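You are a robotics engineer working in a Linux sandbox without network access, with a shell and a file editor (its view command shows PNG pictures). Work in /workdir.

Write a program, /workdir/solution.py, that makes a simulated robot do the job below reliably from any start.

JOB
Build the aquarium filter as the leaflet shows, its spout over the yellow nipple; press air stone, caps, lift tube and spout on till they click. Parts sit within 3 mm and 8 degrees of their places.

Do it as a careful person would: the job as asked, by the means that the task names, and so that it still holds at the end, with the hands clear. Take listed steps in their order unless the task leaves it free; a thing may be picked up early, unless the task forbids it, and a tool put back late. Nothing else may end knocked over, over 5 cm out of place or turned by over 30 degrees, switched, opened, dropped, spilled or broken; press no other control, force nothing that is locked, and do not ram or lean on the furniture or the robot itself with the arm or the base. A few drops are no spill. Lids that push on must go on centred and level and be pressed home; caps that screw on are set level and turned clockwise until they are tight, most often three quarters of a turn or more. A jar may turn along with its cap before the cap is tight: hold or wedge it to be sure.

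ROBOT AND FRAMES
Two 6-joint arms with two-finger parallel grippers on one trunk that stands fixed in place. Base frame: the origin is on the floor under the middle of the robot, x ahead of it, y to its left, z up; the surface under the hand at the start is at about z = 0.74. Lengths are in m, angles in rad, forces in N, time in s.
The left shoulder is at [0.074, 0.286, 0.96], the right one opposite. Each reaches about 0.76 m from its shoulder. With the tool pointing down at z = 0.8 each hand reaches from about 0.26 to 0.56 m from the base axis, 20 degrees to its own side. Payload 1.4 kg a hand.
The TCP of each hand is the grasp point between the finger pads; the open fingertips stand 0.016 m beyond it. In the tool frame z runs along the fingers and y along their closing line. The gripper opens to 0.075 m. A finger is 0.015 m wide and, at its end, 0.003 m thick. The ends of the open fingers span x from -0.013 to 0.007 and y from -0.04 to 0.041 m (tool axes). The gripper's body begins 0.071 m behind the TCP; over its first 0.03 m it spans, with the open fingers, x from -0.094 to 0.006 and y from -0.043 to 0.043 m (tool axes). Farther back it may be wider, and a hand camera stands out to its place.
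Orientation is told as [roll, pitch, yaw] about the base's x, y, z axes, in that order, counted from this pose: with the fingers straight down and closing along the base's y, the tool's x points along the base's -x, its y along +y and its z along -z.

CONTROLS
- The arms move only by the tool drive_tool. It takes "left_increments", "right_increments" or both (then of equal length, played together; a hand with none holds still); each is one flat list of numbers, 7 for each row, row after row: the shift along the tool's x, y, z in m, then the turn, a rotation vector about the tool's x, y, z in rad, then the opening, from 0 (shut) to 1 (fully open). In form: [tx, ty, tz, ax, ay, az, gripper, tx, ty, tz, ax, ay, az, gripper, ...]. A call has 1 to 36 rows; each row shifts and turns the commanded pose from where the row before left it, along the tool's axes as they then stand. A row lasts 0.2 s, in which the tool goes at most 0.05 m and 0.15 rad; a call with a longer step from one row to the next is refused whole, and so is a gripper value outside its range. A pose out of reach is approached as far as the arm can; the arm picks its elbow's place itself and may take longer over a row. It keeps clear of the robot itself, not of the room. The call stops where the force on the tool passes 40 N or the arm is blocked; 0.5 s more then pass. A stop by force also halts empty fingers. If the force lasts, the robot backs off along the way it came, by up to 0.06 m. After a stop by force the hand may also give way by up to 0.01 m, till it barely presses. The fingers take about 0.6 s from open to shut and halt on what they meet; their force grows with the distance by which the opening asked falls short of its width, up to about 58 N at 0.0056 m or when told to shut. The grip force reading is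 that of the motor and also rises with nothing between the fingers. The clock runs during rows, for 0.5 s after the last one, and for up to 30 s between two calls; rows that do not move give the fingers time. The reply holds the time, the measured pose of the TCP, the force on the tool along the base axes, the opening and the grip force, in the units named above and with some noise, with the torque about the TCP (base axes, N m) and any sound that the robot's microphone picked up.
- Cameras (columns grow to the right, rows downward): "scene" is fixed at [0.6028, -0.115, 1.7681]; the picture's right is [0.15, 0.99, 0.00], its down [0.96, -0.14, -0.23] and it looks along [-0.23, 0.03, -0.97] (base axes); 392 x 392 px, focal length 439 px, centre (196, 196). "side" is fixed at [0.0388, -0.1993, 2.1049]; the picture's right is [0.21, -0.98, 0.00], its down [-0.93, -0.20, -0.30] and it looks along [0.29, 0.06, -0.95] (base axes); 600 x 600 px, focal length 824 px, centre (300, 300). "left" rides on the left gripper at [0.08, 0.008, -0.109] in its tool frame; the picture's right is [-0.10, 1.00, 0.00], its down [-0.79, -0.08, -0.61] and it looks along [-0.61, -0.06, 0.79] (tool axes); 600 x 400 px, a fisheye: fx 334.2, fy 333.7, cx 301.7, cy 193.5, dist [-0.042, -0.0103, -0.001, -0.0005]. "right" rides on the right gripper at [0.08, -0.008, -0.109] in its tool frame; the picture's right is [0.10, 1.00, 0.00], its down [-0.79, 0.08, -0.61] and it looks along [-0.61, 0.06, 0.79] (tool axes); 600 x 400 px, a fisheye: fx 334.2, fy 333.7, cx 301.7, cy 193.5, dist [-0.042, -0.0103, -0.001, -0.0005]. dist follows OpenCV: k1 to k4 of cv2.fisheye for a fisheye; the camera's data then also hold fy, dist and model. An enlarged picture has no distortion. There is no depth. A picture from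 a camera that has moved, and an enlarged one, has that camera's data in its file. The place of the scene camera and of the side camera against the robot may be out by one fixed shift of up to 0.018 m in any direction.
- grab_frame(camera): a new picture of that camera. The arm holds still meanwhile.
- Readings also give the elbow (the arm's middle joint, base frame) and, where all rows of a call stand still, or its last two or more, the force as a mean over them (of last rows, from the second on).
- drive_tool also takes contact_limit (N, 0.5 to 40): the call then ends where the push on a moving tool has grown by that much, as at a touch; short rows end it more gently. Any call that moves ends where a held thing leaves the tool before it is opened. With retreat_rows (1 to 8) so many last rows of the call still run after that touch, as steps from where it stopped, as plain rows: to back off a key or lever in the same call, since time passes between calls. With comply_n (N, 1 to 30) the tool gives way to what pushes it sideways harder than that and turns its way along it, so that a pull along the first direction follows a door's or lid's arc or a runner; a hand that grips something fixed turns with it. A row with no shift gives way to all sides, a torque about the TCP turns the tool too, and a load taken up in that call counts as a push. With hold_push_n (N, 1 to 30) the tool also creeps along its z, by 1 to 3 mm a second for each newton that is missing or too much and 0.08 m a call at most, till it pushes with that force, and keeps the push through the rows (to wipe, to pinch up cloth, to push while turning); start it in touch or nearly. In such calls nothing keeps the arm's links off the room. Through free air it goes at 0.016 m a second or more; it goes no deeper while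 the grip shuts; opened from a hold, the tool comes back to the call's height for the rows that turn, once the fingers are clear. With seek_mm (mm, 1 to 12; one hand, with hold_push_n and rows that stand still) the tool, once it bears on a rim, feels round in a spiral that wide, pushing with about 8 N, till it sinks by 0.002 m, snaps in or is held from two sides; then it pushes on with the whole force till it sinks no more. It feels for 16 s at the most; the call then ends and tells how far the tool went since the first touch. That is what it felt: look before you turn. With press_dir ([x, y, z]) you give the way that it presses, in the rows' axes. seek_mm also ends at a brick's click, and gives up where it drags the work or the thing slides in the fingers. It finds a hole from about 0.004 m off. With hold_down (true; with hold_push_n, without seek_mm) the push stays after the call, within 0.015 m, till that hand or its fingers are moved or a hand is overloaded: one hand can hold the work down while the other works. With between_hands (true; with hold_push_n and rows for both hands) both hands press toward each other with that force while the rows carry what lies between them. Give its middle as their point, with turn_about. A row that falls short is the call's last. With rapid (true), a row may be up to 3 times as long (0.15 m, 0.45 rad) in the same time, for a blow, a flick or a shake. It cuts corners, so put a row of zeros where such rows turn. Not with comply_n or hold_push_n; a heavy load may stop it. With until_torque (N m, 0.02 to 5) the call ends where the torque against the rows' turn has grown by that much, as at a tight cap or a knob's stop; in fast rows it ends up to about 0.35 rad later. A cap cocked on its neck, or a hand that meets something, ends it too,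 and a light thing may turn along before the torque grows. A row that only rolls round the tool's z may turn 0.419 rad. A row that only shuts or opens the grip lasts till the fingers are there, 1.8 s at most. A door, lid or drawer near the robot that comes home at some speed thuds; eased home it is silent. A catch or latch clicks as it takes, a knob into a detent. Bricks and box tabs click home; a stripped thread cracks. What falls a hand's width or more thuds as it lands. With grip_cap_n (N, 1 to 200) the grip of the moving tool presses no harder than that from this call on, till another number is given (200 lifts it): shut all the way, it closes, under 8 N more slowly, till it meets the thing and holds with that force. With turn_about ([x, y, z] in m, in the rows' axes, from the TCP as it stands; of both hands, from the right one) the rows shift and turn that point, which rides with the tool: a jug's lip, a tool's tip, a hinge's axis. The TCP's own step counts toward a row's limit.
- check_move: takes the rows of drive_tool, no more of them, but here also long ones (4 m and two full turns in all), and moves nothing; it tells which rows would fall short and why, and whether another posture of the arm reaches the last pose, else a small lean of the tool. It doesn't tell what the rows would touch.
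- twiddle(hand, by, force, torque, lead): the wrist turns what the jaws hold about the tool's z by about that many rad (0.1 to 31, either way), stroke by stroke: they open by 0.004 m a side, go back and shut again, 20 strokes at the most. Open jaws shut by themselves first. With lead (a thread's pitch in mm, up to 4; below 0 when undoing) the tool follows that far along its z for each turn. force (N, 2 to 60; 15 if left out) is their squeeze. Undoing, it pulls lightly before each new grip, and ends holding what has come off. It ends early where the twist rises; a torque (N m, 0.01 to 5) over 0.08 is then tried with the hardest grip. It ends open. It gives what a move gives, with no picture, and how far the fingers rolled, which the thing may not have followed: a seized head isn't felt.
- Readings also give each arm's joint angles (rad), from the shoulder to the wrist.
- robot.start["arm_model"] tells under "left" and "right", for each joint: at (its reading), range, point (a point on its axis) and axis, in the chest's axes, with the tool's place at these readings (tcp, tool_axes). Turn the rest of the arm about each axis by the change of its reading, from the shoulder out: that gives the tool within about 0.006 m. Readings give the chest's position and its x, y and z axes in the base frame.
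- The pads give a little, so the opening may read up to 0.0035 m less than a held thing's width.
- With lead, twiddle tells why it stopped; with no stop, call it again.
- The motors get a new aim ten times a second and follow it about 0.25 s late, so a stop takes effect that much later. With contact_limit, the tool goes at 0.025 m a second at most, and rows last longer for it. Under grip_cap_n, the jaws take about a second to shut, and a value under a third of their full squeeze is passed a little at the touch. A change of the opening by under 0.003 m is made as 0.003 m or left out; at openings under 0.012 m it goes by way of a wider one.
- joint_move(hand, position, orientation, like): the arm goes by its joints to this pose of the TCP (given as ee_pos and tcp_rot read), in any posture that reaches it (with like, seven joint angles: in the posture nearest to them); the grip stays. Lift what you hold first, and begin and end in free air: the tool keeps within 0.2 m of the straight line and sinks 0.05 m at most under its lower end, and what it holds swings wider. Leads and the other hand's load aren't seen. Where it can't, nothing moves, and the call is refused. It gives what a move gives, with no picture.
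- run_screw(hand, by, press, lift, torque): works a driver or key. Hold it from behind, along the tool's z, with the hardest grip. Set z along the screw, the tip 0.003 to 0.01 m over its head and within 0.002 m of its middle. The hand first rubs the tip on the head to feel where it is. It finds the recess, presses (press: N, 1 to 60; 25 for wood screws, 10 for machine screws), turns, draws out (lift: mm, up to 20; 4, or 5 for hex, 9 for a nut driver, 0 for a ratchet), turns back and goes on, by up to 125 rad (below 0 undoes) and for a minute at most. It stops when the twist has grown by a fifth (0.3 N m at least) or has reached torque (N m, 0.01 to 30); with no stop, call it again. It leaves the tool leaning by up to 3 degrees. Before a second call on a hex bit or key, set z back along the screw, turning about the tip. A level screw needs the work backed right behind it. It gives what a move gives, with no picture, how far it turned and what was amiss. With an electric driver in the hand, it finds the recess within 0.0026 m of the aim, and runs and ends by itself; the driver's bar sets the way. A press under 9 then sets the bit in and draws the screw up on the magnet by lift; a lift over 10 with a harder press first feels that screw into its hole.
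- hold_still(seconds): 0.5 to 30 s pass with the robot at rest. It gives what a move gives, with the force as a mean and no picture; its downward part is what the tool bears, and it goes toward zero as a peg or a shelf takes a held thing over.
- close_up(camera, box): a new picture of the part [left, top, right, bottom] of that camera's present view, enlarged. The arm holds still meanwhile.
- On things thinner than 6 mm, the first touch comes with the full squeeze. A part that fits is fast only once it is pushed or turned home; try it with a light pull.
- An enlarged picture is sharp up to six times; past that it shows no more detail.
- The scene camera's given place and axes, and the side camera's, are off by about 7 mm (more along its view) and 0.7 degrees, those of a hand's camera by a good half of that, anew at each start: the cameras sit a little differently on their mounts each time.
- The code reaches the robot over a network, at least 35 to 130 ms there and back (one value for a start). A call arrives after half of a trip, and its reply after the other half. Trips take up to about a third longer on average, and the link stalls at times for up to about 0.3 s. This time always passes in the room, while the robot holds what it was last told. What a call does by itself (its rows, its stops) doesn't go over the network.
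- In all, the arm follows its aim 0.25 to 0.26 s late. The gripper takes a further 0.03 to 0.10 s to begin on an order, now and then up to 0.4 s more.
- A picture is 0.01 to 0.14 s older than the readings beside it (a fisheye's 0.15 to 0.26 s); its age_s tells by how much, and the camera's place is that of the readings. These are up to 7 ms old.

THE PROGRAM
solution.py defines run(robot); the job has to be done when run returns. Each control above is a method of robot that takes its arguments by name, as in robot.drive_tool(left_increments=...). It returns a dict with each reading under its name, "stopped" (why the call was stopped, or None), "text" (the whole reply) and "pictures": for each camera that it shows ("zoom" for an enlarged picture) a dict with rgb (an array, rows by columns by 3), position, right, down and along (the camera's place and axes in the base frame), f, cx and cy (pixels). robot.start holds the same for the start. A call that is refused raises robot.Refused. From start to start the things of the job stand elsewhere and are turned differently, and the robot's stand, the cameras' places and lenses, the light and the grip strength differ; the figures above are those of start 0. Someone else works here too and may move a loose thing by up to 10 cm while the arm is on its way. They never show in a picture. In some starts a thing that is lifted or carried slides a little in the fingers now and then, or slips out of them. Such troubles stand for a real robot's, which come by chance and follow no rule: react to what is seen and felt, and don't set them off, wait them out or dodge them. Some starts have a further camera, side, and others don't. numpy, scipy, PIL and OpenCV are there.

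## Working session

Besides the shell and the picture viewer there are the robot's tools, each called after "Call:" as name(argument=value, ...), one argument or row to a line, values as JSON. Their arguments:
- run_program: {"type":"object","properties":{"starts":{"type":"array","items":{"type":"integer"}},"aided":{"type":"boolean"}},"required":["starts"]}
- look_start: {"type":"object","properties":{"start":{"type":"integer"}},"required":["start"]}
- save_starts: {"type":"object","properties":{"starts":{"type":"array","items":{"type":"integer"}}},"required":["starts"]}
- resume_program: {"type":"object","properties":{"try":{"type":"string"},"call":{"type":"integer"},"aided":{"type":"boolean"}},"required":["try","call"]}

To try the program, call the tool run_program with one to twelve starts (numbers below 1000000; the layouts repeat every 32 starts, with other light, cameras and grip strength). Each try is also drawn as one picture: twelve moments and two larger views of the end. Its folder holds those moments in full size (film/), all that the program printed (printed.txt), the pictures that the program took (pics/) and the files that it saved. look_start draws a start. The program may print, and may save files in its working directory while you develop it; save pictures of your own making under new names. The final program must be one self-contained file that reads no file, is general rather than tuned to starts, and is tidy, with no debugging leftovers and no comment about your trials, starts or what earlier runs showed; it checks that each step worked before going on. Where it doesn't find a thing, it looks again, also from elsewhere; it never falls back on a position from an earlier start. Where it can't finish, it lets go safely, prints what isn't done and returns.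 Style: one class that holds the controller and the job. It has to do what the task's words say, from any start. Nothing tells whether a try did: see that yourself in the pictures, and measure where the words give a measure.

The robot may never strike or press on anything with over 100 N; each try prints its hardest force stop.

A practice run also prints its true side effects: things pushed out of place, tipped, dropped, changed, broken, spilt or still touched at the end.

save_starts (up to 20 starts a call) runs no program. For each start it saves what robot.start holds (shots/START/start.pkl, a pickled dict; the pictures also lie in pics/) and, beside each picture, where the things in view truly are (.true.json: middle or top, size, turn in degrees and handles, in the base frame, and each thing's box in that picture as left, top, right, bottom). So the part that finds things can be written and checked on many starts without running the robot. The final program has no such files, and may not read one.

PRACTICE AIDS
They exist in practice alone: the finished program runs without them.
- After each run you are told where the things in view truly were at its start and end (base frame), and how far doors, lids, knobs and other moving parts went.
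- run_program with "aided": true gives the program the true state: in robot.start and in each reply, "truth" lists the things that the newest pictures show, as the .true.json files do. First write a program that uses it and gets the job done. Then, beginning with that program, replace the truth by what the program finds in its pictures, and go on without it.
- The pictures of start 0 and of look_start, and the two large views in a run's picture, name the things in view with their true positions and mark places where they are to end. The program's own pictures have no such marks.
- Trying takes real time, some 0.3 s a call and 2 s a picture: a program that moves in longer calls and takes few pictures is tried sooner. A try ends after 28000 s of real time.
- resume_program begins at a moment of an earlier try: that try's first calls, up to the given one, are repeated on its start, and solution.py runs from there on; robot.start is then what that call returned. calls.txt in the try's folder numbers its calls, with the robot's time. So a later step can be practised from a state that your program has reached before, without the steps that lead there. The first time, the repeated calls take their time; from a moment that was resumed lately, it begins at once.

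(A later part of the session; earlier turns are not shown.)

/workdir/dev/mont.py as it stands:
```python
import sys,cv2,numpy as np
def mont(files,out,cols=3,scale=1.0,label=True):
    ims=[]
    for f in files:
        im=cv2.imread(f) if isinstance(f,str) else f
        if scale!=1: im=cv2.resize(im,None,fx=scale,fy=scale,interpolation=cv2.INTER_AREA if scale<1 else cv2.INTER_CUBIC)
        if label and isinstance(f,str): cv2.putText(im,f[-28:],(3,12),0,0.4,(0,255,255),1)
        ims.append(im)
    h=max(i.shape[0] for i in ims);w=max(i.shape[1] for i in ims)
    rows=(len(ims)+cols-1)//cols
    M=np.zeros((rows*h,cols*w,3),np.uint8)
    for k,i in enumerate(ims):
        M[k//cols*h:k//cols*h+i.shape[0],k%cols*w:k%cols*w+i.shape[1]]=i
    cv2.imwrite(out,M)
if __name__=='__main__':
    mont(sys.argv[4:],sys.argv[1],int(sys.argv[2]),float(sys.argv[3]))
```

```bash
cd /workdir; cat $(ls -d runs/* | tail -1)/log.txt | sed "s/drive_tool {'left_increments': //" | cut -c1-700
```

```text
[0, 0, 0, 0, 0, 0, 1]} 0.46 [] 0.8 [0.27, 0.0472, 0.9718] [0.0, -0.009, -0.003] [-0.1, -0.7, -0.7] [0.787, 0.326, 0.0, 1.475, 1.335, 1.578, 0.784] None
time: 0.8
left_ee_pos: [0.27, 0.0472, 0.9718]
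left_tcp_rot: [0.0, -0.009, -0.003]
left_contact_force: [-0.1, -0.7, -0.7]
left_mean force: [-0.11, -0.04, -0.45]
left_ft_torque: [0.0, 0.02, 0.01]
left_gripper_width: 0.0749
left_finger_force: 0.1
left_joint angles: [0.787, 0.326, 0.0, 1.475, 1.335, 1.578, 0.784]
left_elbow: [0.1341, 0.2259, 1.21]
right_ee_pos: [0.2747, -0.2783, 0.9705]
right_tcp_rot: [0.007, 0.018, 0.0]
right_contact_force: [-0.3, -0.6, -0.2]
right_mean force: [0.1, -0.25, 0.05]
right_ft_torque: [0.02, -0.02, 0.02]
right_gripper_width: 0.0749
right_finger_force: 0.1
right_joint angles: [0.08, -0.031, 0.0, 1.897, 1.292, 1.562, 0.079]
right_elbow: [0.072, -0.2989, 1.224]
left joints allow a turn about the tool's z of: [2.967, -1.222]
chest position: [-0.0, -0.0001, 0.9601]
chest axes: [[1.0, 0.0, 0.0], [0.0, 1.0, 0.0], [0.0, 0.0, 1.0]] <class 'dict'> <class 'dict'> ['stopped', 'text', 'time', 'left_ee_pos', 'left_tcp_rot', 'left_contact_force', 'left_mean force', 'left_ft_torque', 'left_gripper_width', 'left_finger_force', 'left_joint angles', 'left_elbow', 'right_ee_pos', 'right_tcp_rot', 'right_contact_force', 'right_mean force', 'right_ft_torque', 'right_gripper_width', 'right_finger_force', 'right_joint angles', 'right_elbow', "left joints allow a turn about the tool's z of", 'chest position', 'chest axes', 'truth', 'pictures']
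[0, 0, 0, 0, 0, 0, 1]} 0.45 [] 1.6 [0.27, 0.0472, 0.9718] [0.0, -0.009, -0.003] [0.4, 0.6, 1.1] [0.787, 0.326, 0.0, 1.475, 1.335, 1.578, 0.784] None
[0, 0, 0, 0, 0, 0, 1]} 0.43 [] 2.5 [0.27, 0.0472, 0.9718] [0.0, -0.009, -0.003] [0.6, -0.5, -0.4] [0.787, 0.326, 0.0, 1.475, 1.335, 1.578, 0.784] None
[-0.03, 0, 0.0, 0, 0, 0, 1, -0.03, 0, 0.0, 0, 0, 0, 1, -0.03, 0, 0.0,  0.79 [] 3.9 [0.378, 0.0478, 0.9741] [-0.003, -0.018, -0.002] [-6.6, 4.2, -3.4] [0.613, 0.703, 0.0, 0.894, 1.529, 1.58, 0.611] None
[0, 0, 0, 0, 0, 0, 1]} 0.43 [] 4.7 [0.3781, 0.0478, 0.9741] [-0.002, -0.019, 0.0] [-6.6, 4.7, -3.4] [0.611, 0.703, 0.0, 0.894, 1.529, 1.58, 0.611] None
[0, 0, 0, 0, 0, 0, 1]} 0.48 [] 5.6 [0.3781, 0.0478, 0.9741] [-0.002, -0.019, 0.0] [-6.1, 4.8, -3.6] [0.611, 0.703, 0.0, 0.894, 1.529, 1.58, 0.611] None
hold_still {'seconds': 2} 1.89 [] 8.2 [0.3781, 0.0478, 0.9741] [-0.002, -0.019, 0.0] [-6.9, 4.5, -3.4] [0.611, 0.703, 0.0, 0.894, 1.529, 1.58, 0.611] None
time: 8.2
left_ee_pos: [0.3781, 0.0478, 0.9741]
left_tcp_rot: [-0.002, -0.019, 0.0]
left_contact_force: [-6.9, 4.5, -3.4]
left_mean force: [-6.9, 4.44, -3.26]
left_ft_torque: [-0.01, -0.08, -0.02]
left_gripper_width: 0.0749
left_finger_force: 0.0
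left_joint angles: [0.611, 0.703, 0.0, 0.894, 1.529, 1.58, 0.611]
left_elbow: [0.216, 0.1909, 1.1611]
right_ee_pos: [0.2747, -0.2783, 0.9705]
right_tcp_rot: [0.007, 0.018, 0.0]
right_contact_force: [0.8, 0.0, -0.4]
right_mean force: [0.22, -0.06, -0.04]
right_ft_torque: [0.0, 0.0, 0.01]
right_gripper_width: 0.0749
right_finger_force: 0.2
right_joint angles: [0.08, -0.031, 0.0, 1.897, 1.292, 1.562, 0.079]
right_elbow: [0.072, -0.2989, 1.224]
chest position: [-0.0, -0.0001, 0.9601]
chest axes: [[1.0, 0.0, 0.0], [0.0, 1.0, 0.0], [0.0, 0.0, 1.0]]
[0.0015, 0, 0, 0, 0, 0, 1]} 0.41 [] 9.1 [0.3782, 0.0476, 0.9743] [-0.004, -0.021, 0.0] [4.1, -4.0, 3.0] [0.613, 0.702, 0.0, 0.894, 1.527, 1.58, 0.611] None
[0.0015, 0, 0, 0, 0, 0, 1]} 0.48 [] 9.9 [0.3764, 0.048, 0.9719] [0.002, -0.014, -0.002] [1.7, -2.3, 2.1] [0.613, 0.702, 0.0, 0.904, 1.525, 1.58, 0.611] None
[0.0015, 0, 0, 0, 0, 0, 1]} 0.46 [] 10.7 [0.3759, 0.0479, 0.9717] [0.002, -0.012, -0.004] [3.1, -1.8, 0.8] [0.614, 0.702, 0.0, 0.906, 1.525, 1.58, 0.611] None
[0.0015, 0, 0, 0, 0, 0, 1]} 0.63 [] 11.5 [0.3743, 0.0487, 0.9684] [0.007, -0.003, -0.004] [5.7, -3.6, 2.4] [0.616, 0.702, 0.0, 0.922, 1.52, 1.58, 0.611] None
[0.0015, 0, 0, 0, 0, 0, 1]} 0.50 [] 12.3 [0.3729, 0.049, 0.9677] [0.011, -0.002, -0.004] [5.0, -3.9, 2.0] [0.616, 0.698, 0.0, 0.932, 1.517, 1.58, 0.613] None
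[0.0015, 0, 0, 0, 0, 0, 1]} 0.52 [] 13.1 [0.3713, 0.0492, 0.9685] [0.009, -0.004, -0.004] [8.2, -5.0, 3.1] [0.618, 0.686, 0.0, 0.946, 1.511, 1.58, 0.614] None
[0.0015, 0, 0, 0, 0, 0, 1]} 0.57 [] 14.1 [0.3691, 0.0497, 0.9684] [0.011, -0.002, -0.004] [0.9, 0.5, -0.7] [0.621, 0.677, 0.0, 0.962, 1.508, 1.58, 0.616] None
[0.0015, 0, 0, 0, 0, 0, 1]} 0.47 [] 14.9 [0.3686, 0.0499, 0.9688] [0.009, -0.002, -0.004] [5.8, -4.5, 2.6] [0.621, 0.674, 0.0, 0.967, 1.504, 1.58, 0.616] None
[-0.0015, 0, 0, 0, 0, 0, 1]} 0.47 [] 15.8 [0.3685, 0.0498, 0.9685] [0.011, -0.002, -0.004] [-0.3, 0.9, -1.1] [0.621, 0.674, 0.0, 0.967, 1.504, 1.58, 0.616] None
[-0.0015, 0, 0, 0, 0, 0, 1]} 0.69 [] 16.6 [0.3699, 0.0491, 0.9708] [0.005, -0.009, -0.004] [-3.0, 2.4, -3.5] [0.621, 0.675, 0.0, 0.956, 1.506, 1.58, 0.616] None
[-0.0015, 0, 0, 0, 0, 0, 1]} 0.53 [] 17.4 [0.3723, 0.0485, 0.9741] [-0.002, -0.018, -0.002] [-2.0, 1.0, -0.9] [0.618, 0.675, 0.0, 0.941, 1.511, 1.58, 0.616] None
[-0.0015, 0, 0, 0, 0, 0, 1]} 0.52 [] 18.2 [0.3727, 0.0482, 0.9741] [-0.002, -0.018, -0.002] [-5.4, 3.9, -2.8] [0.618, 0.677, 0.0, 0.937, 1.511, 1.58, 0.616] None
[-0.0015, 0, 0, 0, 0, 0, 1]} 0.48 [] 19.0 [0.3742, 0.0478, 0.974] [-0.002, -0.018, -0.002] [-5.9, 4.2, -3.7] [0.618, 0.686, 0.0, 0.923, 1.517, 1.58, 0.616] None
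[-0.0015, 0, 0, 0, 0, 0, 1]} 0.44 [] 19.8 [0.3747, 0.0473, 0.9741] [-0.002, -0.019, -0.002] [-4.4, 2.7, -2.5] [0.618, 0.689, 0.0, 0.916, 1.52, 1.58, 0.616] None
[-0.0015, 0, 0, 0, 0, 0, 1]} 0.50 [] 20.6 [0.3761, 0.0473, 0.9742] [-0.002, -0.018, -0.002] [-6.6, 3.1, -2.9] [0.616, 0.698, 0.0, 0.902, 1.525, 1.58, 0.614] None
[-0.0015, 0, 0, 0, 0, 0, 1]} 0.46 [] 21.5 [0.3777, 0.0473, 0.9734] [-0.002, -0.018, -0.002] [-9.5, 5.2, -4.2] [0.614, 0.705, 0.0, 0.892, 1.529, 1.58, 0.611] None
[0, 0.0015, 0, 0, 0, 0, 1]} 0.60 [] 22.3 [0.378, 0.0475, 0.9738] [-0.002, -0.018, -0.002] [-4.5, 2.2, -2.3] [0.613, 0.705, 0.0, 0.892, 1.529, 1.58, 0.611] None
[0, 0.0015, 0, 0, 0, 0, 1]} 0.47 [] 23.1 [0.3787, 0.0487, 0.9738] [-0.002, -0.019, -0.002] [-2.7, 1.9, -1.7] [0.609, 0.705, 0.0, 0.892, 1.529, 1.58, 0.607] None
[0, 0.0015, 0, 0, 0, 0, 1]} 0.48 [] 23.9 [0.3794, 0.0491, 0.9738] [-0.002, -0.019, -0.002] [0.4, -1.3, 1.4] [0.607, 0.705, 0.0, 0.892, 1.529, 1.58, 0.606] None
[0, 0.0015, 0, 0, 0, 0, 1]} 0.49 [] 24.7 [0.3802, 0.0511, 0.9733] [-0.002, -0.018, -0.002] [2.3, -2.2, 1.3] [0.602, 0.703, 0.0, 0.894, 1.529, 1.58, 0.602] None
[0, 0.0015, 0, 0, 0, 0, 1]} 0.51 [] 25.5 [0.3793, 0.0533, 0.9705] [0.005, -0.009, -0.002] [-0.5, 1.0, 0.4] [0.6, 0.703, 0.0, 0.908, 1.525, 1.58, 0.599] None
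[0, 0.0015, 0, 0, 0, 0, 1]} 0.48 [] 26.3 [0.3795, 0.0545, 0.9695] [0.007, -0.007, -0.002] [3.0, -2.6, 1.9] [0.597, 0.703, 0.0, 0.913, 1.524, 1.58, 0.595] None
[0, 0.0015, 0, 0, 0, 0, 1]} 0.48 [] 27.2 [0.3799, 0.057, 0.967] [0.011, -0.002, -0.002] [5.0, -3.6, 1.5] [0.592, 0.703, 0.0, 0.925, 1.518, 1.58, 0.592] None
[0, 0.0015, 0, 0, 0, 0, 1]} 0.51 [] 28.0 [0.379, 0.0584, 0.9679] [0.009, -0.002, -0.002] [6.9, -4.8, 2.8] [0.592, 0.695, 0.0, 0.935, 1.515, 1.58, 0.59] None
[0, -0.0015, 0, 0, 0, 0, 1]} 0.32 [] 28.8 [0.3787, 0.0581, 0.9674] [0.011, -0.002, -0.002] [-0.9, 0.1, -1.1] [0.592, 0.695, 0.0, 0.935, 1.515, 1.58, 0.59] None
[0, -0.0015, 0, 0, 0, 0, 1]} 0.32 [] 29.6 [0.3788, 0.0574, 0.9686] [0.009, -0.003, -0.004] [-2.1, 1.8, -1.0] [0.593, 0.695, 0.0, 0.932, 1.517, 1.58, 0.59] None
[0, -0.0015, 0, 0, 0, 0, 1]} 0.31 [] 30.4 [0.3799, 0.0561, 0.9708] [0.005, -0.01, -0.003] [-6.1, 3.9, -4.0] [0.595, 0.696, 0.0, 0.92, 1.52, 1.58, 0.59] None
[0, -0.0015, 0, 0, 0, 0, 1]} 0.31 [] 31.2 [0.3799, 0.0555, 0.9713] [0.004, -0.012, -0.005] [-5.0, 3.0, -1.9] [0.595, 0.695, 0.0, 0.92, 1.52, 1.58, 0.592] None
[0, -0.0015, 0, 0, 0, 0, 1]} 0.31 [] 32.0 [0.3805, 0.0545, 0.9739] [0.0, -0.017, -0.003] [-2.4, 2.2, -1.8] [0.597, 0.696, 0.0, 0.906, 1.525, 1.58, 0.593] None
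[0, -0.0015, 0, 0, 0, 0, 1]} 0.31 [] 32.9 [0.3806, 0.0531, 0.9745] [-0.002, -0.017, -0.003] [-2.3, 2.6, -0.7] [0.599, 0.702, 0.0, 0.895, 1.531, 1.58, 0.595] None
[0, -0.0015, 0, 0, 0, 0, 1]} 0.41 [] 33.7 [0.3799, 0.0521, 0.9745] [-0.002, -0.017, -0.003] [-3.9, 4.3, -2.6] [0.602, 0.702, 0.0, 0.894, 1.532, 1.58, 0.599] None
[0, -0.0015, 0, 0, 0, 0, 1]} 0.32 [] 34.5 [0.38, 0.0507, 0.9748] [-0.002, -0.017, -0.003] [-4.8, 4.9, -3.0] [0.604, 0.705, 0.0, 0.887, 1.534, 1.58, 0.6] None
[0, 0, 0.0015, 0, 0, 0, 1]} 0.37 [] 35.3 [0.3802, 0.0504, 0.9743] [-0.002, -0.017, -0.003] [-2.3, 2.3, -0.5] [0.604, 0.707, 0.0, 0.887, 1.532, 1.58, 0.6] None
[0, 0, 0.0015, 0, 0, 0, 1]} 0.31 [] 36.1 [0.3805, 0.0501, 0.974] [-0.004, -0.019, -0.003] [0.4, 1.0, 1.1] [0.604, 0.707, 0.0, 0.887, 1.531, 1.58, 0.6] None
[0, 0, 0.0015, 0, 0, 0, 1]} 0.30 [] 37.0 [0.3809, 0.0494, 0.9729] [-0.004, -0.021, -0.003] [0.7, -0.6, 1.3] [0.606, 0.707, 0.0, 0.892, 1.525, 1.58, 0.602] None
[0, 0, 0.0015, 0, 0, 0, 1]} 0.31 [] 37.8 [0.3808, 0.0492, 0.9708] [-0.004, -0.019, -0.003] [1.3, -1.3, 1.5] [0.606, 0.707, 0.0, 0.901, 1.517, 1.58, 0.602] None
[0, 0, 0.0015, 0, 0, 0, 1]} 0.30 [] 38.6 [0.3812, 0.0492, 0.9688] [-0.002, -0.019, -0.003] [0.8, 0.1, 1.3] [0.606, 0.707, 0.0, 0.908, 1.51, 1.58, 0.602] None
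[0, 0, 0.0015, 0, 0, 0, 1]} 0.42 [] 39.4 [0.3801, 0.0496, 0.9647] [0.002, -0.014, -0.004] [2.7, -1.0, 1.1] [0.606, 0.707, 0.0, 0.927, 1.497, 1.58, 0.602] None
[0, 0, 0.0015, 0, 0, 0, 1]} 0.31 [] 40.2 [0.3802, 0.0489, 0.9635] [0.002, -0.014, -0.004] [5.3, -2.7, 2.1] [0.607, 0.705, 0.0, 0.932, 1.492, 1.58, 0.604] None
[0, 0, 0.0015, 0, 0, 0, 1]} 0.30 [] 41.0 [0.3801, 0.0487, 0.9613] [0.002, -0.012, -0.003] [2.7, -1.6, 1.9] [0.607, 0.707, 0.0, 0.941, 1.485, 1.58, 0.604] None
[0, 0, -0.0015, 0, 0, 0, 1]} 0.30 [] 41.8 [0.38, 0.0488, 0.9613] [0.002, -0.012, -0.003] [-0.2, 0.4, -0.5] [0.607, 0.707, 0.0, 0.941, 1.487, 1.58, 0.604] None
[0, 0, -0.0015, 0, 0, 0, 1]} 0.37 [] 42.6 [0.3798, 0.0491, 0.9632] [0.002, -0.012, -0.003] [-4.2, 3.1, -2.2] [0.607, 0.707, 0.0, 0.932, 1.494, 1.58, 0.604] None
[0, 0, -0.0015, 0, 0, 0, 1]} 0.51 [] 43.5 [0.3792, 0.0485, 0.9642] [0.002, -0.012, -0.003] [-1.5, 2.2, -0.9] [0.609, 0.707, 0.0, 0.929, 1.497, 1.58, 0.606] None
[0, 0, -0.0015, 0, 0, 0, 1]} 0.39 [] 44.3 [0.3792, 0.0486, 0.9641] [0.002, -0.012, -0.003] [-1.7, 1.8, -1.2] [0.609, 0.707, 0.0, 0.929, 1.497, 1.58, 0.606] None
[0, 0, -0.0015, 0, 0, 0, 1]} 0.69 [] 45.1 [0.3795, 0.0487, 0.9678] [0.0, -0.015, -0.003] [-4.3, 3.8, -1.8] [0.609, 0.707, 0.0, 0.913, 1.51, 1.58, 0.606] None
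[0, 0, -0.0015, 0, 0, 0, 1]} 0.45 [] 45.9 [0.3798, 0.0485, 0.9708] [-0.001, -0.019, -0.004] [-4.8, 3.8, -2.2] [0.609, 0.707, 0.0, 0.899, 1.518, 1.58, 0.606] None
[0, 0, -0.0015, 0, 0, 0, 1]} 0.59 [] 46.9 [0.3801, 0.048, 0.9731] [-0.003, -0.019, -0.004] [0.7, 0.3, 0.3] [0.609, 0.71, 0.0, 0.887, 1.527, 1.58, 0.606] None
[0, 0, -0.0015, 0, 0, 0, 1]} 0.48 [] 47.7 [0.3793, 0.0492, 0.9729] [0.0, -0.016, -0.003] [-5.0, 3.4, -2.5] [0.607, 0.71, 0.0, 0.887, 1.532, 1.58, 0.604] None
joint_move {'hand': 'left', 'position': [0.35, 0.2, 0.98], 'orientation': [0, 0, 0]} 0.65 [] 48.9 [0.3514, 0.1993, 0.9782] [0.01, 0.0, 0.002] [4.3, -2.2, 1.8] [0.297, 0.302, 0.0, 1.484, 1.36, 1.581, 0.298] None
time: 48.9
left_ee_pos: [0.3514, 0.1993, 0.9782]
left_tcp_rot: [0.01, 0.0, 0.002]
left_contact_force: [4.3, -2.2, 1.8]
left_ft_torque: [0.09, 0.02, 0.04]
left_gripper_width: 0.0749
left_finger_force: 0.0
left_joint angles: [0.297, 0.302, 0.0, 1.484, 1.36, 1.581, 0.298]
left_elbow: [0.154, 0.271, 1.2121]
right_ee_pos: [0.2747, -0.2781, 0.9705]
right_tcp_rot: [0.007, 0.018, 0.002]
right_contact_force: [-0.1, -0.2, -0.6]
right_ft_torque: [-0.02, -0.03, 0.0]
right_gripper_width: 0.0749
right_finger_force: 0.1
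right_joint angles: [0.08, -0.031, 0.0, 1.897, 1.292, 1.562, 0.079]
right_elbow: [0.072, -0.2989, 1.224]
chest position: [-0.0, -0.0001, 0.9601]
chest axes: [[1.0, 0.0001, 0.0], [-0.0001, 1.0, 0.0], [0.0, 0.0, 1.0]]
[0, 0, 0, 0, 0, 0, 1]} 0.51 [] 49.8 [0.351, 0.2003, 0.9782] [0.012, 0.002, 0.002] [1.6, -1.0, 0.6] [0.295, 0.302, 0.0, 1.484, 1.361, 1.581, 0.297] None
[0, 0, 0, 0, 0, 0, 1]} 0.58 [] 50.6 [0.351, 0.2003, 0.9782] [0.012, 0.002, 0.002] [1.7, -0.8, 0.7] [0.295, 0.302, 0.0, 1.484, 1.361, 1.581, 0.297] None
joint_move {'hand': 'left', 'position': [0.35, 0.2, 0.98], 'orientation': [0.3, -0.4, 0.8]} 0.73 [] 51.7 [0.3488, 0.2006, 0.9794] [0.288, -0.394, 0.799] [-2.7, 2.6, -2.0] [0.445, 0.316, 0.0, 1.473, 1.522, 2.026, 1.342] None
time: 51.7
left_ee_pos: [0.3488, 0.2006, 0.9794]
left_tcp_rot: [0.288, -0.394, 0.799]
left_contact_force: [-2.7, 2.6, -2.0]
left_ft_torque: [-0.09, 0.05, -0.04]
left_gripper_width: 0.0749
left_finger_force: 0.0
left_joint angles: [0.445, 0.316, 0.0, 1.473, 1.522, 2.026, 1.342]
left_elbow: [0.1522, 0.2558, 1.211]
right_ee_pos: [0.2747, -0.2783, 0.9705]
right_tcp_rot: [0.007, 0.018, 0.0]
right_contact_force: [0.0, -0.3, 0.1]
right_ft_torque: [-0.01, -0.01, 0.02]
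right_gripper_width: 0.0749
right_finger_force: 0.0
right_joint angles: [0.08, -0.031, 0.0, 1.897, 1.292, 1.562, 0.079]
right_elbow: [0.072, -0.2989, 1.224]
chest position: [-0.0, -0.0001, 0.9601]
chest axes: [[1.0, 0.0, 0.0], [0.0, 1.0, 0.0], [0.0, 0.0, 1.0]]
[0, 0, 0, 0, 0, 0, 1]} 0.41 [] 52.6 [0.3487, 0.2005, 0.9794] [0.288, -0.394, 0.799] [-2.2, 2.1, -2.2] [0.445, 0.316, 0.0, 1.473, 1.522, 2.026, 1.342] None
[0, 0, 0, 0, 0, 0, 1]} 0.47 [] 53.4 [0.3487, 0.2005, 0.9794] [0.288, -0.394, 0.799] [-3.3, 1.8, -1.4] [0.445, 0.316, 0.0, 1.473, 1.522, 2.026, 1.342] None
joint_move {'hand': 'left', 'position': [0.352, 0.2, 0.98], 'orientation': [0.3, -0.4, 0.8]} 0.46 [] 54.2 [0.35, 0.2003, 0.9793] [0.288, -0.394, 0.801] [-3.3, 1.8, -0.9] [0.445, 0.321, 0.0, 1.466, 1.524, 2.026, 1.342] None
check_move {'left_increments': [0, 0, 0.1, 0, 0, 0, 1, -0.8, 0, 0, 0, 0, 0, 1]} 0.14 [] None None None None None None
{'stopped': None, 'text': 'left hand would fall short: row 2 (row 2: joint 4 at its end (1 is at the shoulder); short by 0.571 m and 0.0 rad; no clear posture reaches the last pose from here)', 'left hand would fall short': 'row 2 (row 2: joint 4 at its end (1 is at the shoulder); short by 0.571 m and 0.0 rad; no clear posture reaches the last pose from here)', 'truth': [{'name': 'green media cup', 'centre': [0.549, 0.071, 0.758], 'size': [0.056, 0.056, 0.036], 'yaw': -92.0, 'tilt': 0, 'foot_top_z': [0.74, 0.776]}, {'name': 'ceramic filter ring', 'centre': [0.341, 0.164, 0.752], 'size': [0.046, 0.046, 0.025], 'yaw': 55.0, 'tilt': 0, 'foot_top_z': [0.74, 0.765]}, {'name': 'green cup lid', 'ce
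joint_move {'hand': 'left', 'position': [0.35, 0.2, 0.98], 'orientation': [0, 0, 0]} 0.70 [] 55.5 [0.3507, 0.1996, 0.9769] [0.013, 0.012, 0.0] [1.2, -0.8, 0.6] [0.295, 0.312, 0.0, 1.478, 1.367, 1.578, 0.295] None
grab_frame {'camera': 'left'} 1.55 ['left'] None None None None None None
taken ['stopped', 'text', 'taken', 'truth', 'pictures']
close_up {'camera': 'left', 'box': [200, 100, 400, 300]} 1.44 ['zoom'] None None None None None None
2.78 times; it has an f, cx and cy of its own (600, 600, 3) {'position': array([0.271 , 0.207 , 1.0874]), 'right': array([0.1002, 0.9949, 0.012 ]), 'down': array([ 0.793 , -0.0871,  0.603 ]), 'along': array([ 0.6011, -0.0509, -0.7976]), 'f': 928.8, 'cx': 305.2, 'cy': 278.9, 'age_s': 0.205}
close_up {'camera': 'left', 'box': [0, 0, 600, 400]} 1.26 ['zoom'] None None None None None None
0.42 times; it has an f, cx and cy of its own (600, 600, 3) {'position': array([0.271 , 0.207 , 1.0874]), 'right': array([0.1001, 0.9949, 0.012 ]), 'down': array([ 0.793 , -0.0871,  0.6031]), 'along': array([ 0.6011, -0.0508, -0.7976]), 'f': 139.9, 'cx': 299.8, 'cy': 299.8, 'age_s': 0.192}
close_up {'camera': 'left', 'box': [250, 100, 350, 167]} 1.01 ['zoom'] None None None None None None
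5.77 times; it has an f, cx and cy of its own (600, 600, 3) {'position': array([0.271 , 0.207 , 1.0874]), 'right': array([0.1001, 0.9949, 0.0121]), 'down': array([ 0.7929, -0.0871,  0.6031]), 'along': array([ 0.6011, -0.0507, -0.7976]), 'f': 1929.6, 'cx': 310.2, 'cy': 658.0, 'age_s': 0.212}
close_up {'camera': 'left', 'box': [150, 50, 450, 250]} 1.09 ['zoom'] None None None None None None
1.69 times; it has an f, cx and cy of its own (600, 600, 3) {'position': array([0.271 , 0.207 , 1.0874]), 'right': array([0.1001, 0.9949, 0.0121]), 'down': array([ 0.7929, -0.0871,  0.6031]), 'along': array([ 0.6011, -0.0507, -0.7976]), 'f': 565.9, 'cx': 304.0, 'cy': 391.1, 'age_s': 0.209}
close_up {'camera': 'left', 'box': [270, 130, 330, 190]} 0.99 ['zoom'] None None None None None None
6.70 times; it has an f, cx and cy of its own (600, 600, 3) {'position': array([0.271 , 0.207 , 1.0874]), 'right': array([0.1001, 0.9949, 0.0121]), 'down': array([ 0.7929, -0.0871,  0.6031]), 'along': array([ 0.6011, -0.0507, -0.7976]), 'f': 2238.2, 'cx': 311.3, 'cy': 527.8, 'age_s': 0.206}
close_up {'camera': 'left', 'box': [0, 0, 200, 200]} 1.08 ['zoom'] None None None None None None
0.83 times; it has an f, cx and cy of its own (600, 600, 3) {'position': array([0.271 , 0.207 , 1.0874]), 'right': array([0.1001, 0.9949, 0.0121]), 'down': array([ 0.7929, -0.0871,  0.6031]), 'along': array([ 0.6011, -0.0507, -0.7976]), 'f': 275.9, 'cx': 591.6, 'cy': 591.6, 'age_s': 0.193}
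close_up {'camera': 'scene', 'box': [0, 0, 392, 392]} 0.38 ['zoom'] None None None None None None
1.00 times; it has an f, cx and cy of its own (392, 392, 3) {'position': array([ 0.6028, -0.115 ,  1.7681]), 'right': array([0.1484, 0.9889, 0.    ]), 'down': array([ 0.9615, -0.1443, -0.234 ]), 'along': array([-0.2314,  0.0347, -0.9722]), 'f': 439.3, 'cx': 196.0, 'cy': 196.0, 'age_s': 0.092}
close_up {'camera': 'scene', 'box': [0, 0, 196, 196]} 0.36 ['zoom'] None None None None None None
2.00 times; it has an f, cx and cy of its own (392, 392, 3) {'position': array([ 0.6028, -0.115 ,  1.7681]), 'right': array([0.1484, 0.9889, 0.    ]), 'down': array([ 0.9615, -0.1443, -0.234 ]), 'along': array([-0.2314,  0.0347, -0.9722]), 'f': 878.6, 'cx': 392.0, 'cy': 392.0, 'age_s': 0.112}
close_up {'camera': 'scene', 'box': [100, 100, 300, 200]} 0.35 ['zoom'] None None None None None None
1.96 times; it has an f, cx and cy of its own (392, 392, 3) {'position': array([ 0.6028, -0.115 ,  1.7681]), 'right': array([0.1484, 0.9889, 0.    ]), 'down': array([ 0.9615, -0.1443, -0.234 ]), 'along': array([-0.2314,  0.0347, -0.9722]), 'f': 861.0, 'cx': 188.2, 'cy': 286.2, 'age_s': 0.123}
close_up {'camera': 'scene', 'box': [100, 100, 165, 165]} 0.36 ['zoom'] None None None None None None
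6.03 times; it has an f, cx and cy of its own (392, 392, 3) {'position': array([ 0.6028, -0.115 ,  1.7681]), 'right': array([0.1484, 0.9889, 0.    ]), 'down': array([ 0.9615, -0.1443, -0.234 ]), 'along': array([-0.2314,  0.0347, -0.9722]), 'f': 2649.3, 'cx': 579.0, 'cy': 579.0, 'age_s': 0.11}
```

```bash
cd /workdir; cat > dev/kin0.py <<'E'
import numpy as np, pickle
from scipy.spatial.transform import Rotation as Rot
np.set_printoptions(precision=4,suppress=True,linewidth=170)
for s in (0,1,5,9):
  d=pickle.load(open(f'shots/{s}/start.pkl','rb'))
  for h in('left','right'):
    m=d['arm_model'][h]
    P=np.array(m['point']);A=np.array(m['axis']);at=np.array(m['at'])
    tcp=np.array(m['tcp']);T=np.array(m['tool_axes']).T
    q=np.array([0,0,0,0,0,np.pi/2,0])
    for j in range(7):
        if j==2: continue
        R=Rot.from_rotvec(A[j]/np.linalg.norm(A[j])*(q[j]-at[j])).as_matrix()
        P[j+1:]=(P[j+1:]-P[j])@R.T+P[j];A[j+1:]=A[j+1:]@R.T;tcp=R@(tcp-P[j])+P[j];T=R@T
    if s==0: print(h);print(np.c_[P,A][[0,1,3,4,5,6]]);print(tcp);print(T)
    else: print(h,P[3],P[4],P[5],tcp)
E
python3 dev/kin0.py; cd runs/004_start0/pics; ls; python3 /workdir/dev/mont.py /tmp/m1.png 3 0.9 001_left.png 002_zoom.png 004_zoom.png
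```

```text
left
[[ 0.06    0.3    -0.0409  0.      0.     -1.    ]
 [ 0.08    0.3     0.      0.      1.      0.    ]
 [ 0.08    0.2999  0.264   0.      1.      0.    ]
 [ 0.0199  0.2999  0.509   0.      1.      0.    ]
 [-0.0196  0.2999  0.583  -1.      0.     -0.0001]
 [ 0.0199  0.2999  0.6183  0.0001 -0.0001 -1.    ]]
[0.0638 0.3    0.7493]
[[ 1.      0.     -0.0001]
 [-0.      1.      0.0001]
 [ 0.0001 -0.      1.    ]]
right
[[ 0.06   -0.3    -0.0409  0.      0.      1.    ]
 [ 0.08   -0.3     0.      0.0001  1.      0.    ]
 [ 0.08   -0.3     0.264   0.0001  1.     -0.    ]
 [ 0.0201 -0.2999  0.509   0.0001  1.      0.    ]
 [-0.0194 -0.3     0.583   1.     -0.0001 -0.0001]
 [ 0.0201 -0.2999  0.6183  0.      0.      1.    ]]
[ 0.0641 -0.3     0.7493]
[[ 1.      0.0001  0.    ]
 [-0.0001  1.      0.    ]
 [-0.     -0.      1.    ]]
left [0.08  0.3   0.264] [0.0199 0.3    0.509 ] [-0.0196  0.3     0.583 ] [0.0639 0.3    0.7493]
right [ 0.08  -0.3    0.264] [ 0.0199 -0.3     0.509 ] [-0.0195 -0.3     0.5831] [ 0.064  -0.2999  0.7494]
left [0.0799 0.3    0.264 ] [0.0199 0.2999 0.5091] [-0.0196  0.3     0.5831] [0.064  0.3    0.7494]
right [ 0.08  -0.3    0.264] [ 0.0199 -0.2999  0.509 ] [-0.0195 -0.3     0.5831] [ 0.0639 -0.3     0.7494]
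left [0.08  0.3   0.264] [0.02  0.3   0.509] [-0.0195  0.3     0.5829] [0.0639 0.3    0.7493]
right [ 0.08  -0.3    0.264] [ 0.0201 -0.3     0.509 ] [-0.0195 -0.3     0.5829] [ 0.064  -0.3     0.7492]
000_left.json
000_left.png
000_right.json
000_right.png
000_scene.json
000_scene.png
000_side.json
000_side.png
075_left.json
075_left.png
076_zoom.json
076_zoom.png
077_zoom.json
077_zoom.png
078_zoom.json
078_zoom.png
079_zoom.json
079_zoom.png
080_zoom.json
080_zoom.png
081_zoom.json
081_zoom.png
082_zoom.json
082_zoom.png
083_zoom.json
083_zoom.png
084_zoom.json
084_zoom.png
085_zoom.json
085_zoom.png[ WARN:0@0.010] global loadsave.cpp:275 findDecoder imread_('001_left.png'): can't open/read file: check file path/integrity
Traceback (most recent call last):
  File "/workdir/dev/mont.py", line 16, in <module>
    mont(sys.argv[4:],sys.argv[1],int(sys.argv[2]),float(sys.argv[3]))
    ~~~~^^^^^^^^^^^^^^^^^^^^^^^^^^^^^^^^^^^^^^^^^^^^^^^^^^^^^^^^^^^^^^
  File "/workdir/dev/mont.py", line 6, in mont
    if scale!=1: im=cv2.resize(im,None,fx=scale,fy=scale,interpolation=cv2.INTER_AREA if scale<1 else cv2.INTER_CUBIC)
                    ~~~~~~~~~~^^^^^^^^^^^^^^^^^^^^^^^^^^^^^^^^^^^^^^^^^^^^^^^^^^^^^^^^^^^^^^^^^^^^^^^^^^^^^^^^^^^^^^^^
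cv2.error: OpenCV(4.12.0) /io/opencv/modules/imgproc/src/resize.cpp:4208: error: (-215:Assertion failed) !ssize.empty() in function 'resize'
```

View /tmp/m1.png

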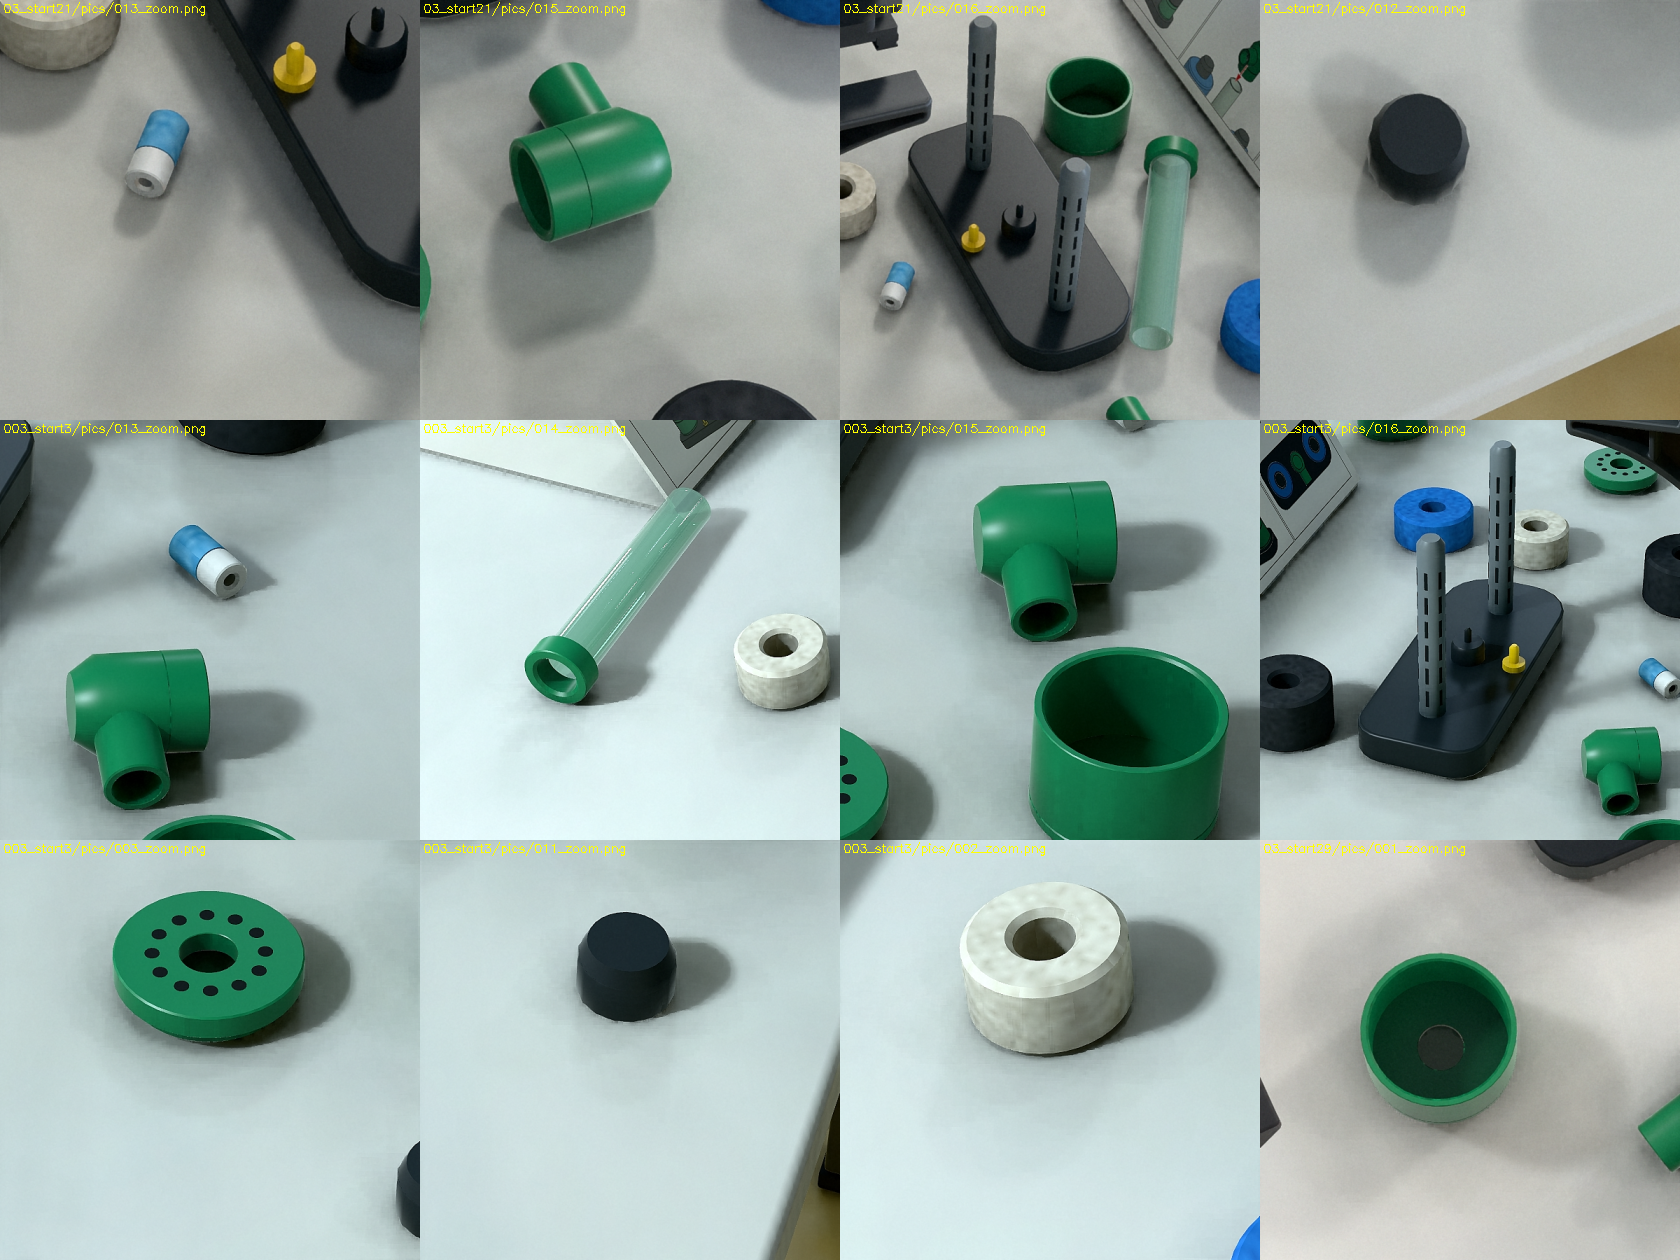

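```bash
cd /workdir; mkdir -p src; cat > src/a_kin.py <<'E'
import numpy as np, cv2, time, pickle
from scipy.spatial.transform import Rotation as Rot
DOWN=np.diag([-1.,1,-1])
SIDE={'left':1.,'right':-1.}
def rx(a): c,s=np.cos(a),np.sin(a); return np.array([[1,0,0],[0,c,-s],[0,s,c]])
def ry(a): c,s=np.cos(a),np.sin(a); return np.array([[c,0,s],[0,1,0],[-s,0,c]])
def rz(a): c,s=np.cos(a),np.sin(a); return np.array([[c,-s,0],[s,c,0],[0,0,1]])
def frame(R=None,p=(0,0,0)):
    T=np.eye(4)
    if R is not None: T[:3,:3]=R
    T[:3,3]=p
    return T
def inv(T): return frame(T[:3,:3].T,-T[:3,:3].T@T[:3,3])
def joints_of(r,h):
    a=r[h+'_joint angles']; s=-SIDE[h]
    return np.array([s*a[0],a[1],a[3],a[4],s*(a[5]-np.pi/2),s*a[6]])
def fk(h,q):
    Z=rz(q[0]); P=ry(q[1]+q[2]+q[3]); R=Z@P@rx(q[4])@rz(q[5])
    p=np.array([0.06,0.3*SIDE[h],0.96])+Z@(np.array([0.02,0,0])+ry(q[1])@[0,0,0.264]+ry(q[1]+q[2])@[-0.06,0,0.245]+P@[0,0,0.074])+R@[0.044,0,0.1663]
    return frame(R,p)
LO=np.array([-2.5,-1.536,0.26,-1.536,-1.536,-2.059]);HI=np.array([2.5,2.059,3.05,1.536,1.536,2.059])
def ik(h,T,margin=0.03):
    R=T[:3,:3]; w=T[:3,3]-R@[0.044,0,0.1663]-[0.06,0.3*SIDE[h],0.96]
    yaw=np.arctan2(w[1],w[0]); M=rz(-yaw)@R
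    q5=np.arcsin(np.clip(-M[1,2],-1,1)); s=np.arctan2(M[0,2],M[2,2])%(2*np.pi); q6=np.arctan2(M[1,0],M[1,1])
    x=np.hypot(w[0],w[1])-0.02-0.074*np.sin(s); z=w[2]-0.074*np.cos(s)
    a,b=0.264,np.hypot(0.06,0.245)
    c=(x*x+z*z-a*a-b*b)/(2*a*b)
    if abs(c)>1: return None
    e=np.arccos(c); q2=np.arctan2(x,z)-np.arctan2(b*np.sin(e),a+b*np.cos(e)); q3=e+np.arctan2(0.06,0.245)
    q=np.array([yaw,q2,q3,s-q2-q3,q5,q6])
    return q if np.all(q>LO+margin) and np.all(q<HI-margin) else None
def pose(r,h): return frame(Rot.from_euler('xyz',r[h+'_tcp_rot']).as_matrix()@DOWN,r[h+'_ee_pos'])
def rpy(T): return [float(v) for v in Rot.from_matrix(T[:3,:3]@DOWN).as_euler('xyz')]
E
cat > src/exp1.py <<'E'
def run(robot):
    log=[]
    rng=np.random.default_rng(1)
    b=np.array([t for t in robot.start['truth'] if 'base' in t['name']][0]['centre'])
    def jm(h,T):
        try: return robot.joint_move(hand=h,position=[float(v) for v in T[:3,3]],orientation=rpy(T))
        except robot.Refused as e: print('ref',e)
    park={h:fk(h,np.array([SIDE[h]*0.9,-0.1,1.85,1.39,0,0])) for h in SIDE}
    for h in SIDE: jm(h,park[h])
    for h in SIDE:
        n=0
        while n<26:
            p=np.array([rng.uniform(0.28,0.5),b[1]+SIDE[h]*rng.uniform(-0.05,0.25),rng.uniform(0.95,1.0) if n<16 else rng.uniform(0.87,0.9)])
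            if n>=16: p[0]=rng.uniform(0.26,b[0]-0.15)
            az=np.arctan2(b[1]-p[1],b[0]+0.15-p[0])+rng.uniform(-0.8,0.8)
            T=frame(rz(az)@ry(-rng.uniform(-0.1,0.8))@rx(rng.uniform(-0.3,0.3))@DOWN,p)
            if ik(h,T) is None: continue
            if n==16: jm(h,frame(DOWN,[0.28,b[1]+SIDE[h]*0.15,0.97]))
            r=jm(h,T)
            if r is None: continue
            r=robot.hold_still(seconds=0.5)
            pic=robot.grab_frame(camera=h)['pictures'][h]
            log.append((h,T,r,pic)); n+=1
        jm(h,frame(DOWN,[0.28,b[1]+SIDE[h]*0.15,0.97]))
        jm(h,park[h])
    pickle.dump((robot.start,log),open('log.pkl','wb'))
E
cat src/a_kin.py src/exp1.py > solution.py
```

```text
(no output)
```

Call:
run_program(
  starts=[0,21],
  aided=true,
)

```text
start 0: the program ran to its end; ended at 139 s after 164 calls; force stops 0; side effects: none; picture: runs/005_start0/film.png
truly, at the start (base frame, m): green media cup middle [0.549, 0.071, 0.758], turned -92.0 degrees; ceramic filter ring middle [0.341, 0.164, 0.752], turned 55.0 degrees; green cup lid middle [0.599, 0.232, 0.747], turned -97.0 degrees; coarse black sponge middle [0.383, -0.101, 0.757], turned -92.0 degrees; fine blue sponge middle [0.465, 0.075, 0.752], turned -55.0 degrees; green media cup middle [0.36, -0.417, 0.758], turned -64.0 degrees; ceramic filter ring middle [0.593, -0.179, 0.752], turned -88.0 degrees; green cup lid middle [0.27, 0.076, 0.747], turned -74.0 degrees; coarse black sponge middle [0.315, -0.214, 0.757], turned 158.0 degrees; fine blue sponge middle [0.333, -0.306, 0.752], turned -83.0 degrees; black end cap middle [0.36, 0.028, 0.748], turned -26.0 degrees; black end cap middle [0.584, -0.241, 0.748], turned -56.0 degrees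; blue air stone middle [0.405, -0.324, 0.747], turned 0.0 degrees; clear lift tube middle [0.49, -0.309, 0.755], turned -75.0 degrees; green outlet spout middle [0.575, -0.345, 0.755], turned 158.0 degrees; weighted filter base middle [0.48, -0.11, 0.81], turned -90.0 degrees
truly, at the end (base frame, m): green media cup middle [0.549, 0.071, 0.758], turned -92.0 degrees; ceramic filter ring middle [0.341, 0.164, 0.752], turned 55.0 degrees; green cup lid middle [0.599, 0.232, 0.747], turned -97.0 degrees; coarse black sponge middle [0.383, -0.101, 0.757], turned -92.0 degrees; fine blue sponge middle [0.465, 0.075, 0.752], turned -55.0 degrees; green media cup middle [0.36, -0.417, 0.758], turned -64.0 degrees; ceramic filter ring middle [0.593, -0.179, 0.752], turned -88.0 degrees; green cup lid middle [0.27, 0.076, 0.747], turned -74.0 degrees; coarse black sponge middle [0.315, -0.214, 0.757], turned 158.0 degrees; fine blue sponge middle [0.333, -0.306, 0.752], turned -83.0 degrees; black end cap middle [0.36, 0.028, 0.748], turned -26.0 degrees; black end cap middle [0.584, -0.241, 0.748], turned -56.0 degrees; blue air stone middle [0.405, -0.324, 0.747], turned 0.0 degrees; clear lift tube middle [0.49, -0.309, 0.755], turned -75.0 degrees; green outlet spout middle [0.575, -0.345, 0.755], turned 158.0 degrees; lavender soap middle [0.35, 0.405, 0.75], turned -86.0 degrees

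start 21: the program ran to its end; ended at 142 s after 164 calls; force stops 0; side effects: none; picture: runs/005_start21/film.png
truly, at the start (base frame, m): green media cup middle [0.567, 0.07, 0.758], turned 170.0 degrees; ceramic filter ring middle [0.332, 0.301, 0.752], turned -18.0 degrees; green cup lid middle [0.301, -0.008, 0.747], turned 158.0 degrees; coarse black sponge middle [0.439, 0.31, 0.757], turned 108.0 degrees; fine blue sponge middle [0.373, 0.161, 0.752], turned -167.0 degrees; green media cup middle [0.561, -0.298, 0.758], turned 99.0 degrees; ceramic filter ring middle [0.391, 0.061, 0.752], turned -3.0 degrees; green cup lid middle [0.388, -0.184, 0.747], turned -141.0 degrees; coarse black sponge middle [0.461, -0.293, 0.757], turned -114.0 degrees; fine blue sponge middle [0.588, -0.129, 0.752], turned -118.0 degrees; black end cap middle [0.621, 0.271, 0.748], turned -9.0 degrees; black end cap middle [0.365, -0.337, 0.748], turned 163.0 degrees; blue air stone middle [0.4, -0.011, 0.747], turned -130.0 degrees; clear lift tube middle [0.559, -0.049, 0.755], turned -123.0 degrees; green outlet spout middle [0.476, -0.172, 0.755], turned 87.0 degrees; weighted filter base middle [0.48, -0.01, 0.81], turned -90.0 degrees
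truly, at the end (base frame, m): green media cup middle [0.567, 0.07, 0.758], turned 170.0 degrees; ceramic filter ring middle [0.332, 0.301, 0.752], turned -18.0 degrees; green cup lid middle [0.301, -0.008, 0.747], turned 158.0 degrees; coarse black sponge middle [0.439, 0.31, 0.757], turned 108.0 degrees; fine blue sponge middle [0.373, 0.161, 0.752], turned -167.0 degrees; green media cup middle [0.561, -0.298, 0.758], turned 99.0 degrees; ceramic filter ring middle [0.391, 0.061, 0.752], turned -3.0 degrees; green cup lid middle [0.388, -0.184, 0.747], turned -141.0 degrees; coarse black sponge middle [0.461, -0.293, 0.757], turned -114.0 degrees; fine blue sponge middle [0.588, -0.129, 0.752], turned -118.0 degrees; black end cap middle [0.621, 0.271, 0.748], turned -9.0 degrees; black end cap middle [0.365, -0.337, 0.748], turned 163.0 degrees; blue air stone middle [0.4, -0.011, 0.747], turned -130.0 degrees; clear lift tube middle [0.559, -0.049, 0.755], turned -123.0 degrees; green outlet spout middle [0.476, -0.172, 0.755], turned 87.0 degrees; lavender soap middle [0.35, 0.505, 0.75], turned -86.0 degrees
```

```bash
cd /workdir; ls runs; cd runs/005_start0/pics; python3 /workdir/dev/mont.py /tmp/m1.png 3 0.85 $(ls *left.png | sed -n '2p;3p;5p;19p;21p;25p')
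```

```text
003_start21
003_start29
003_start3
004_start0
005_start0
005_start21
```

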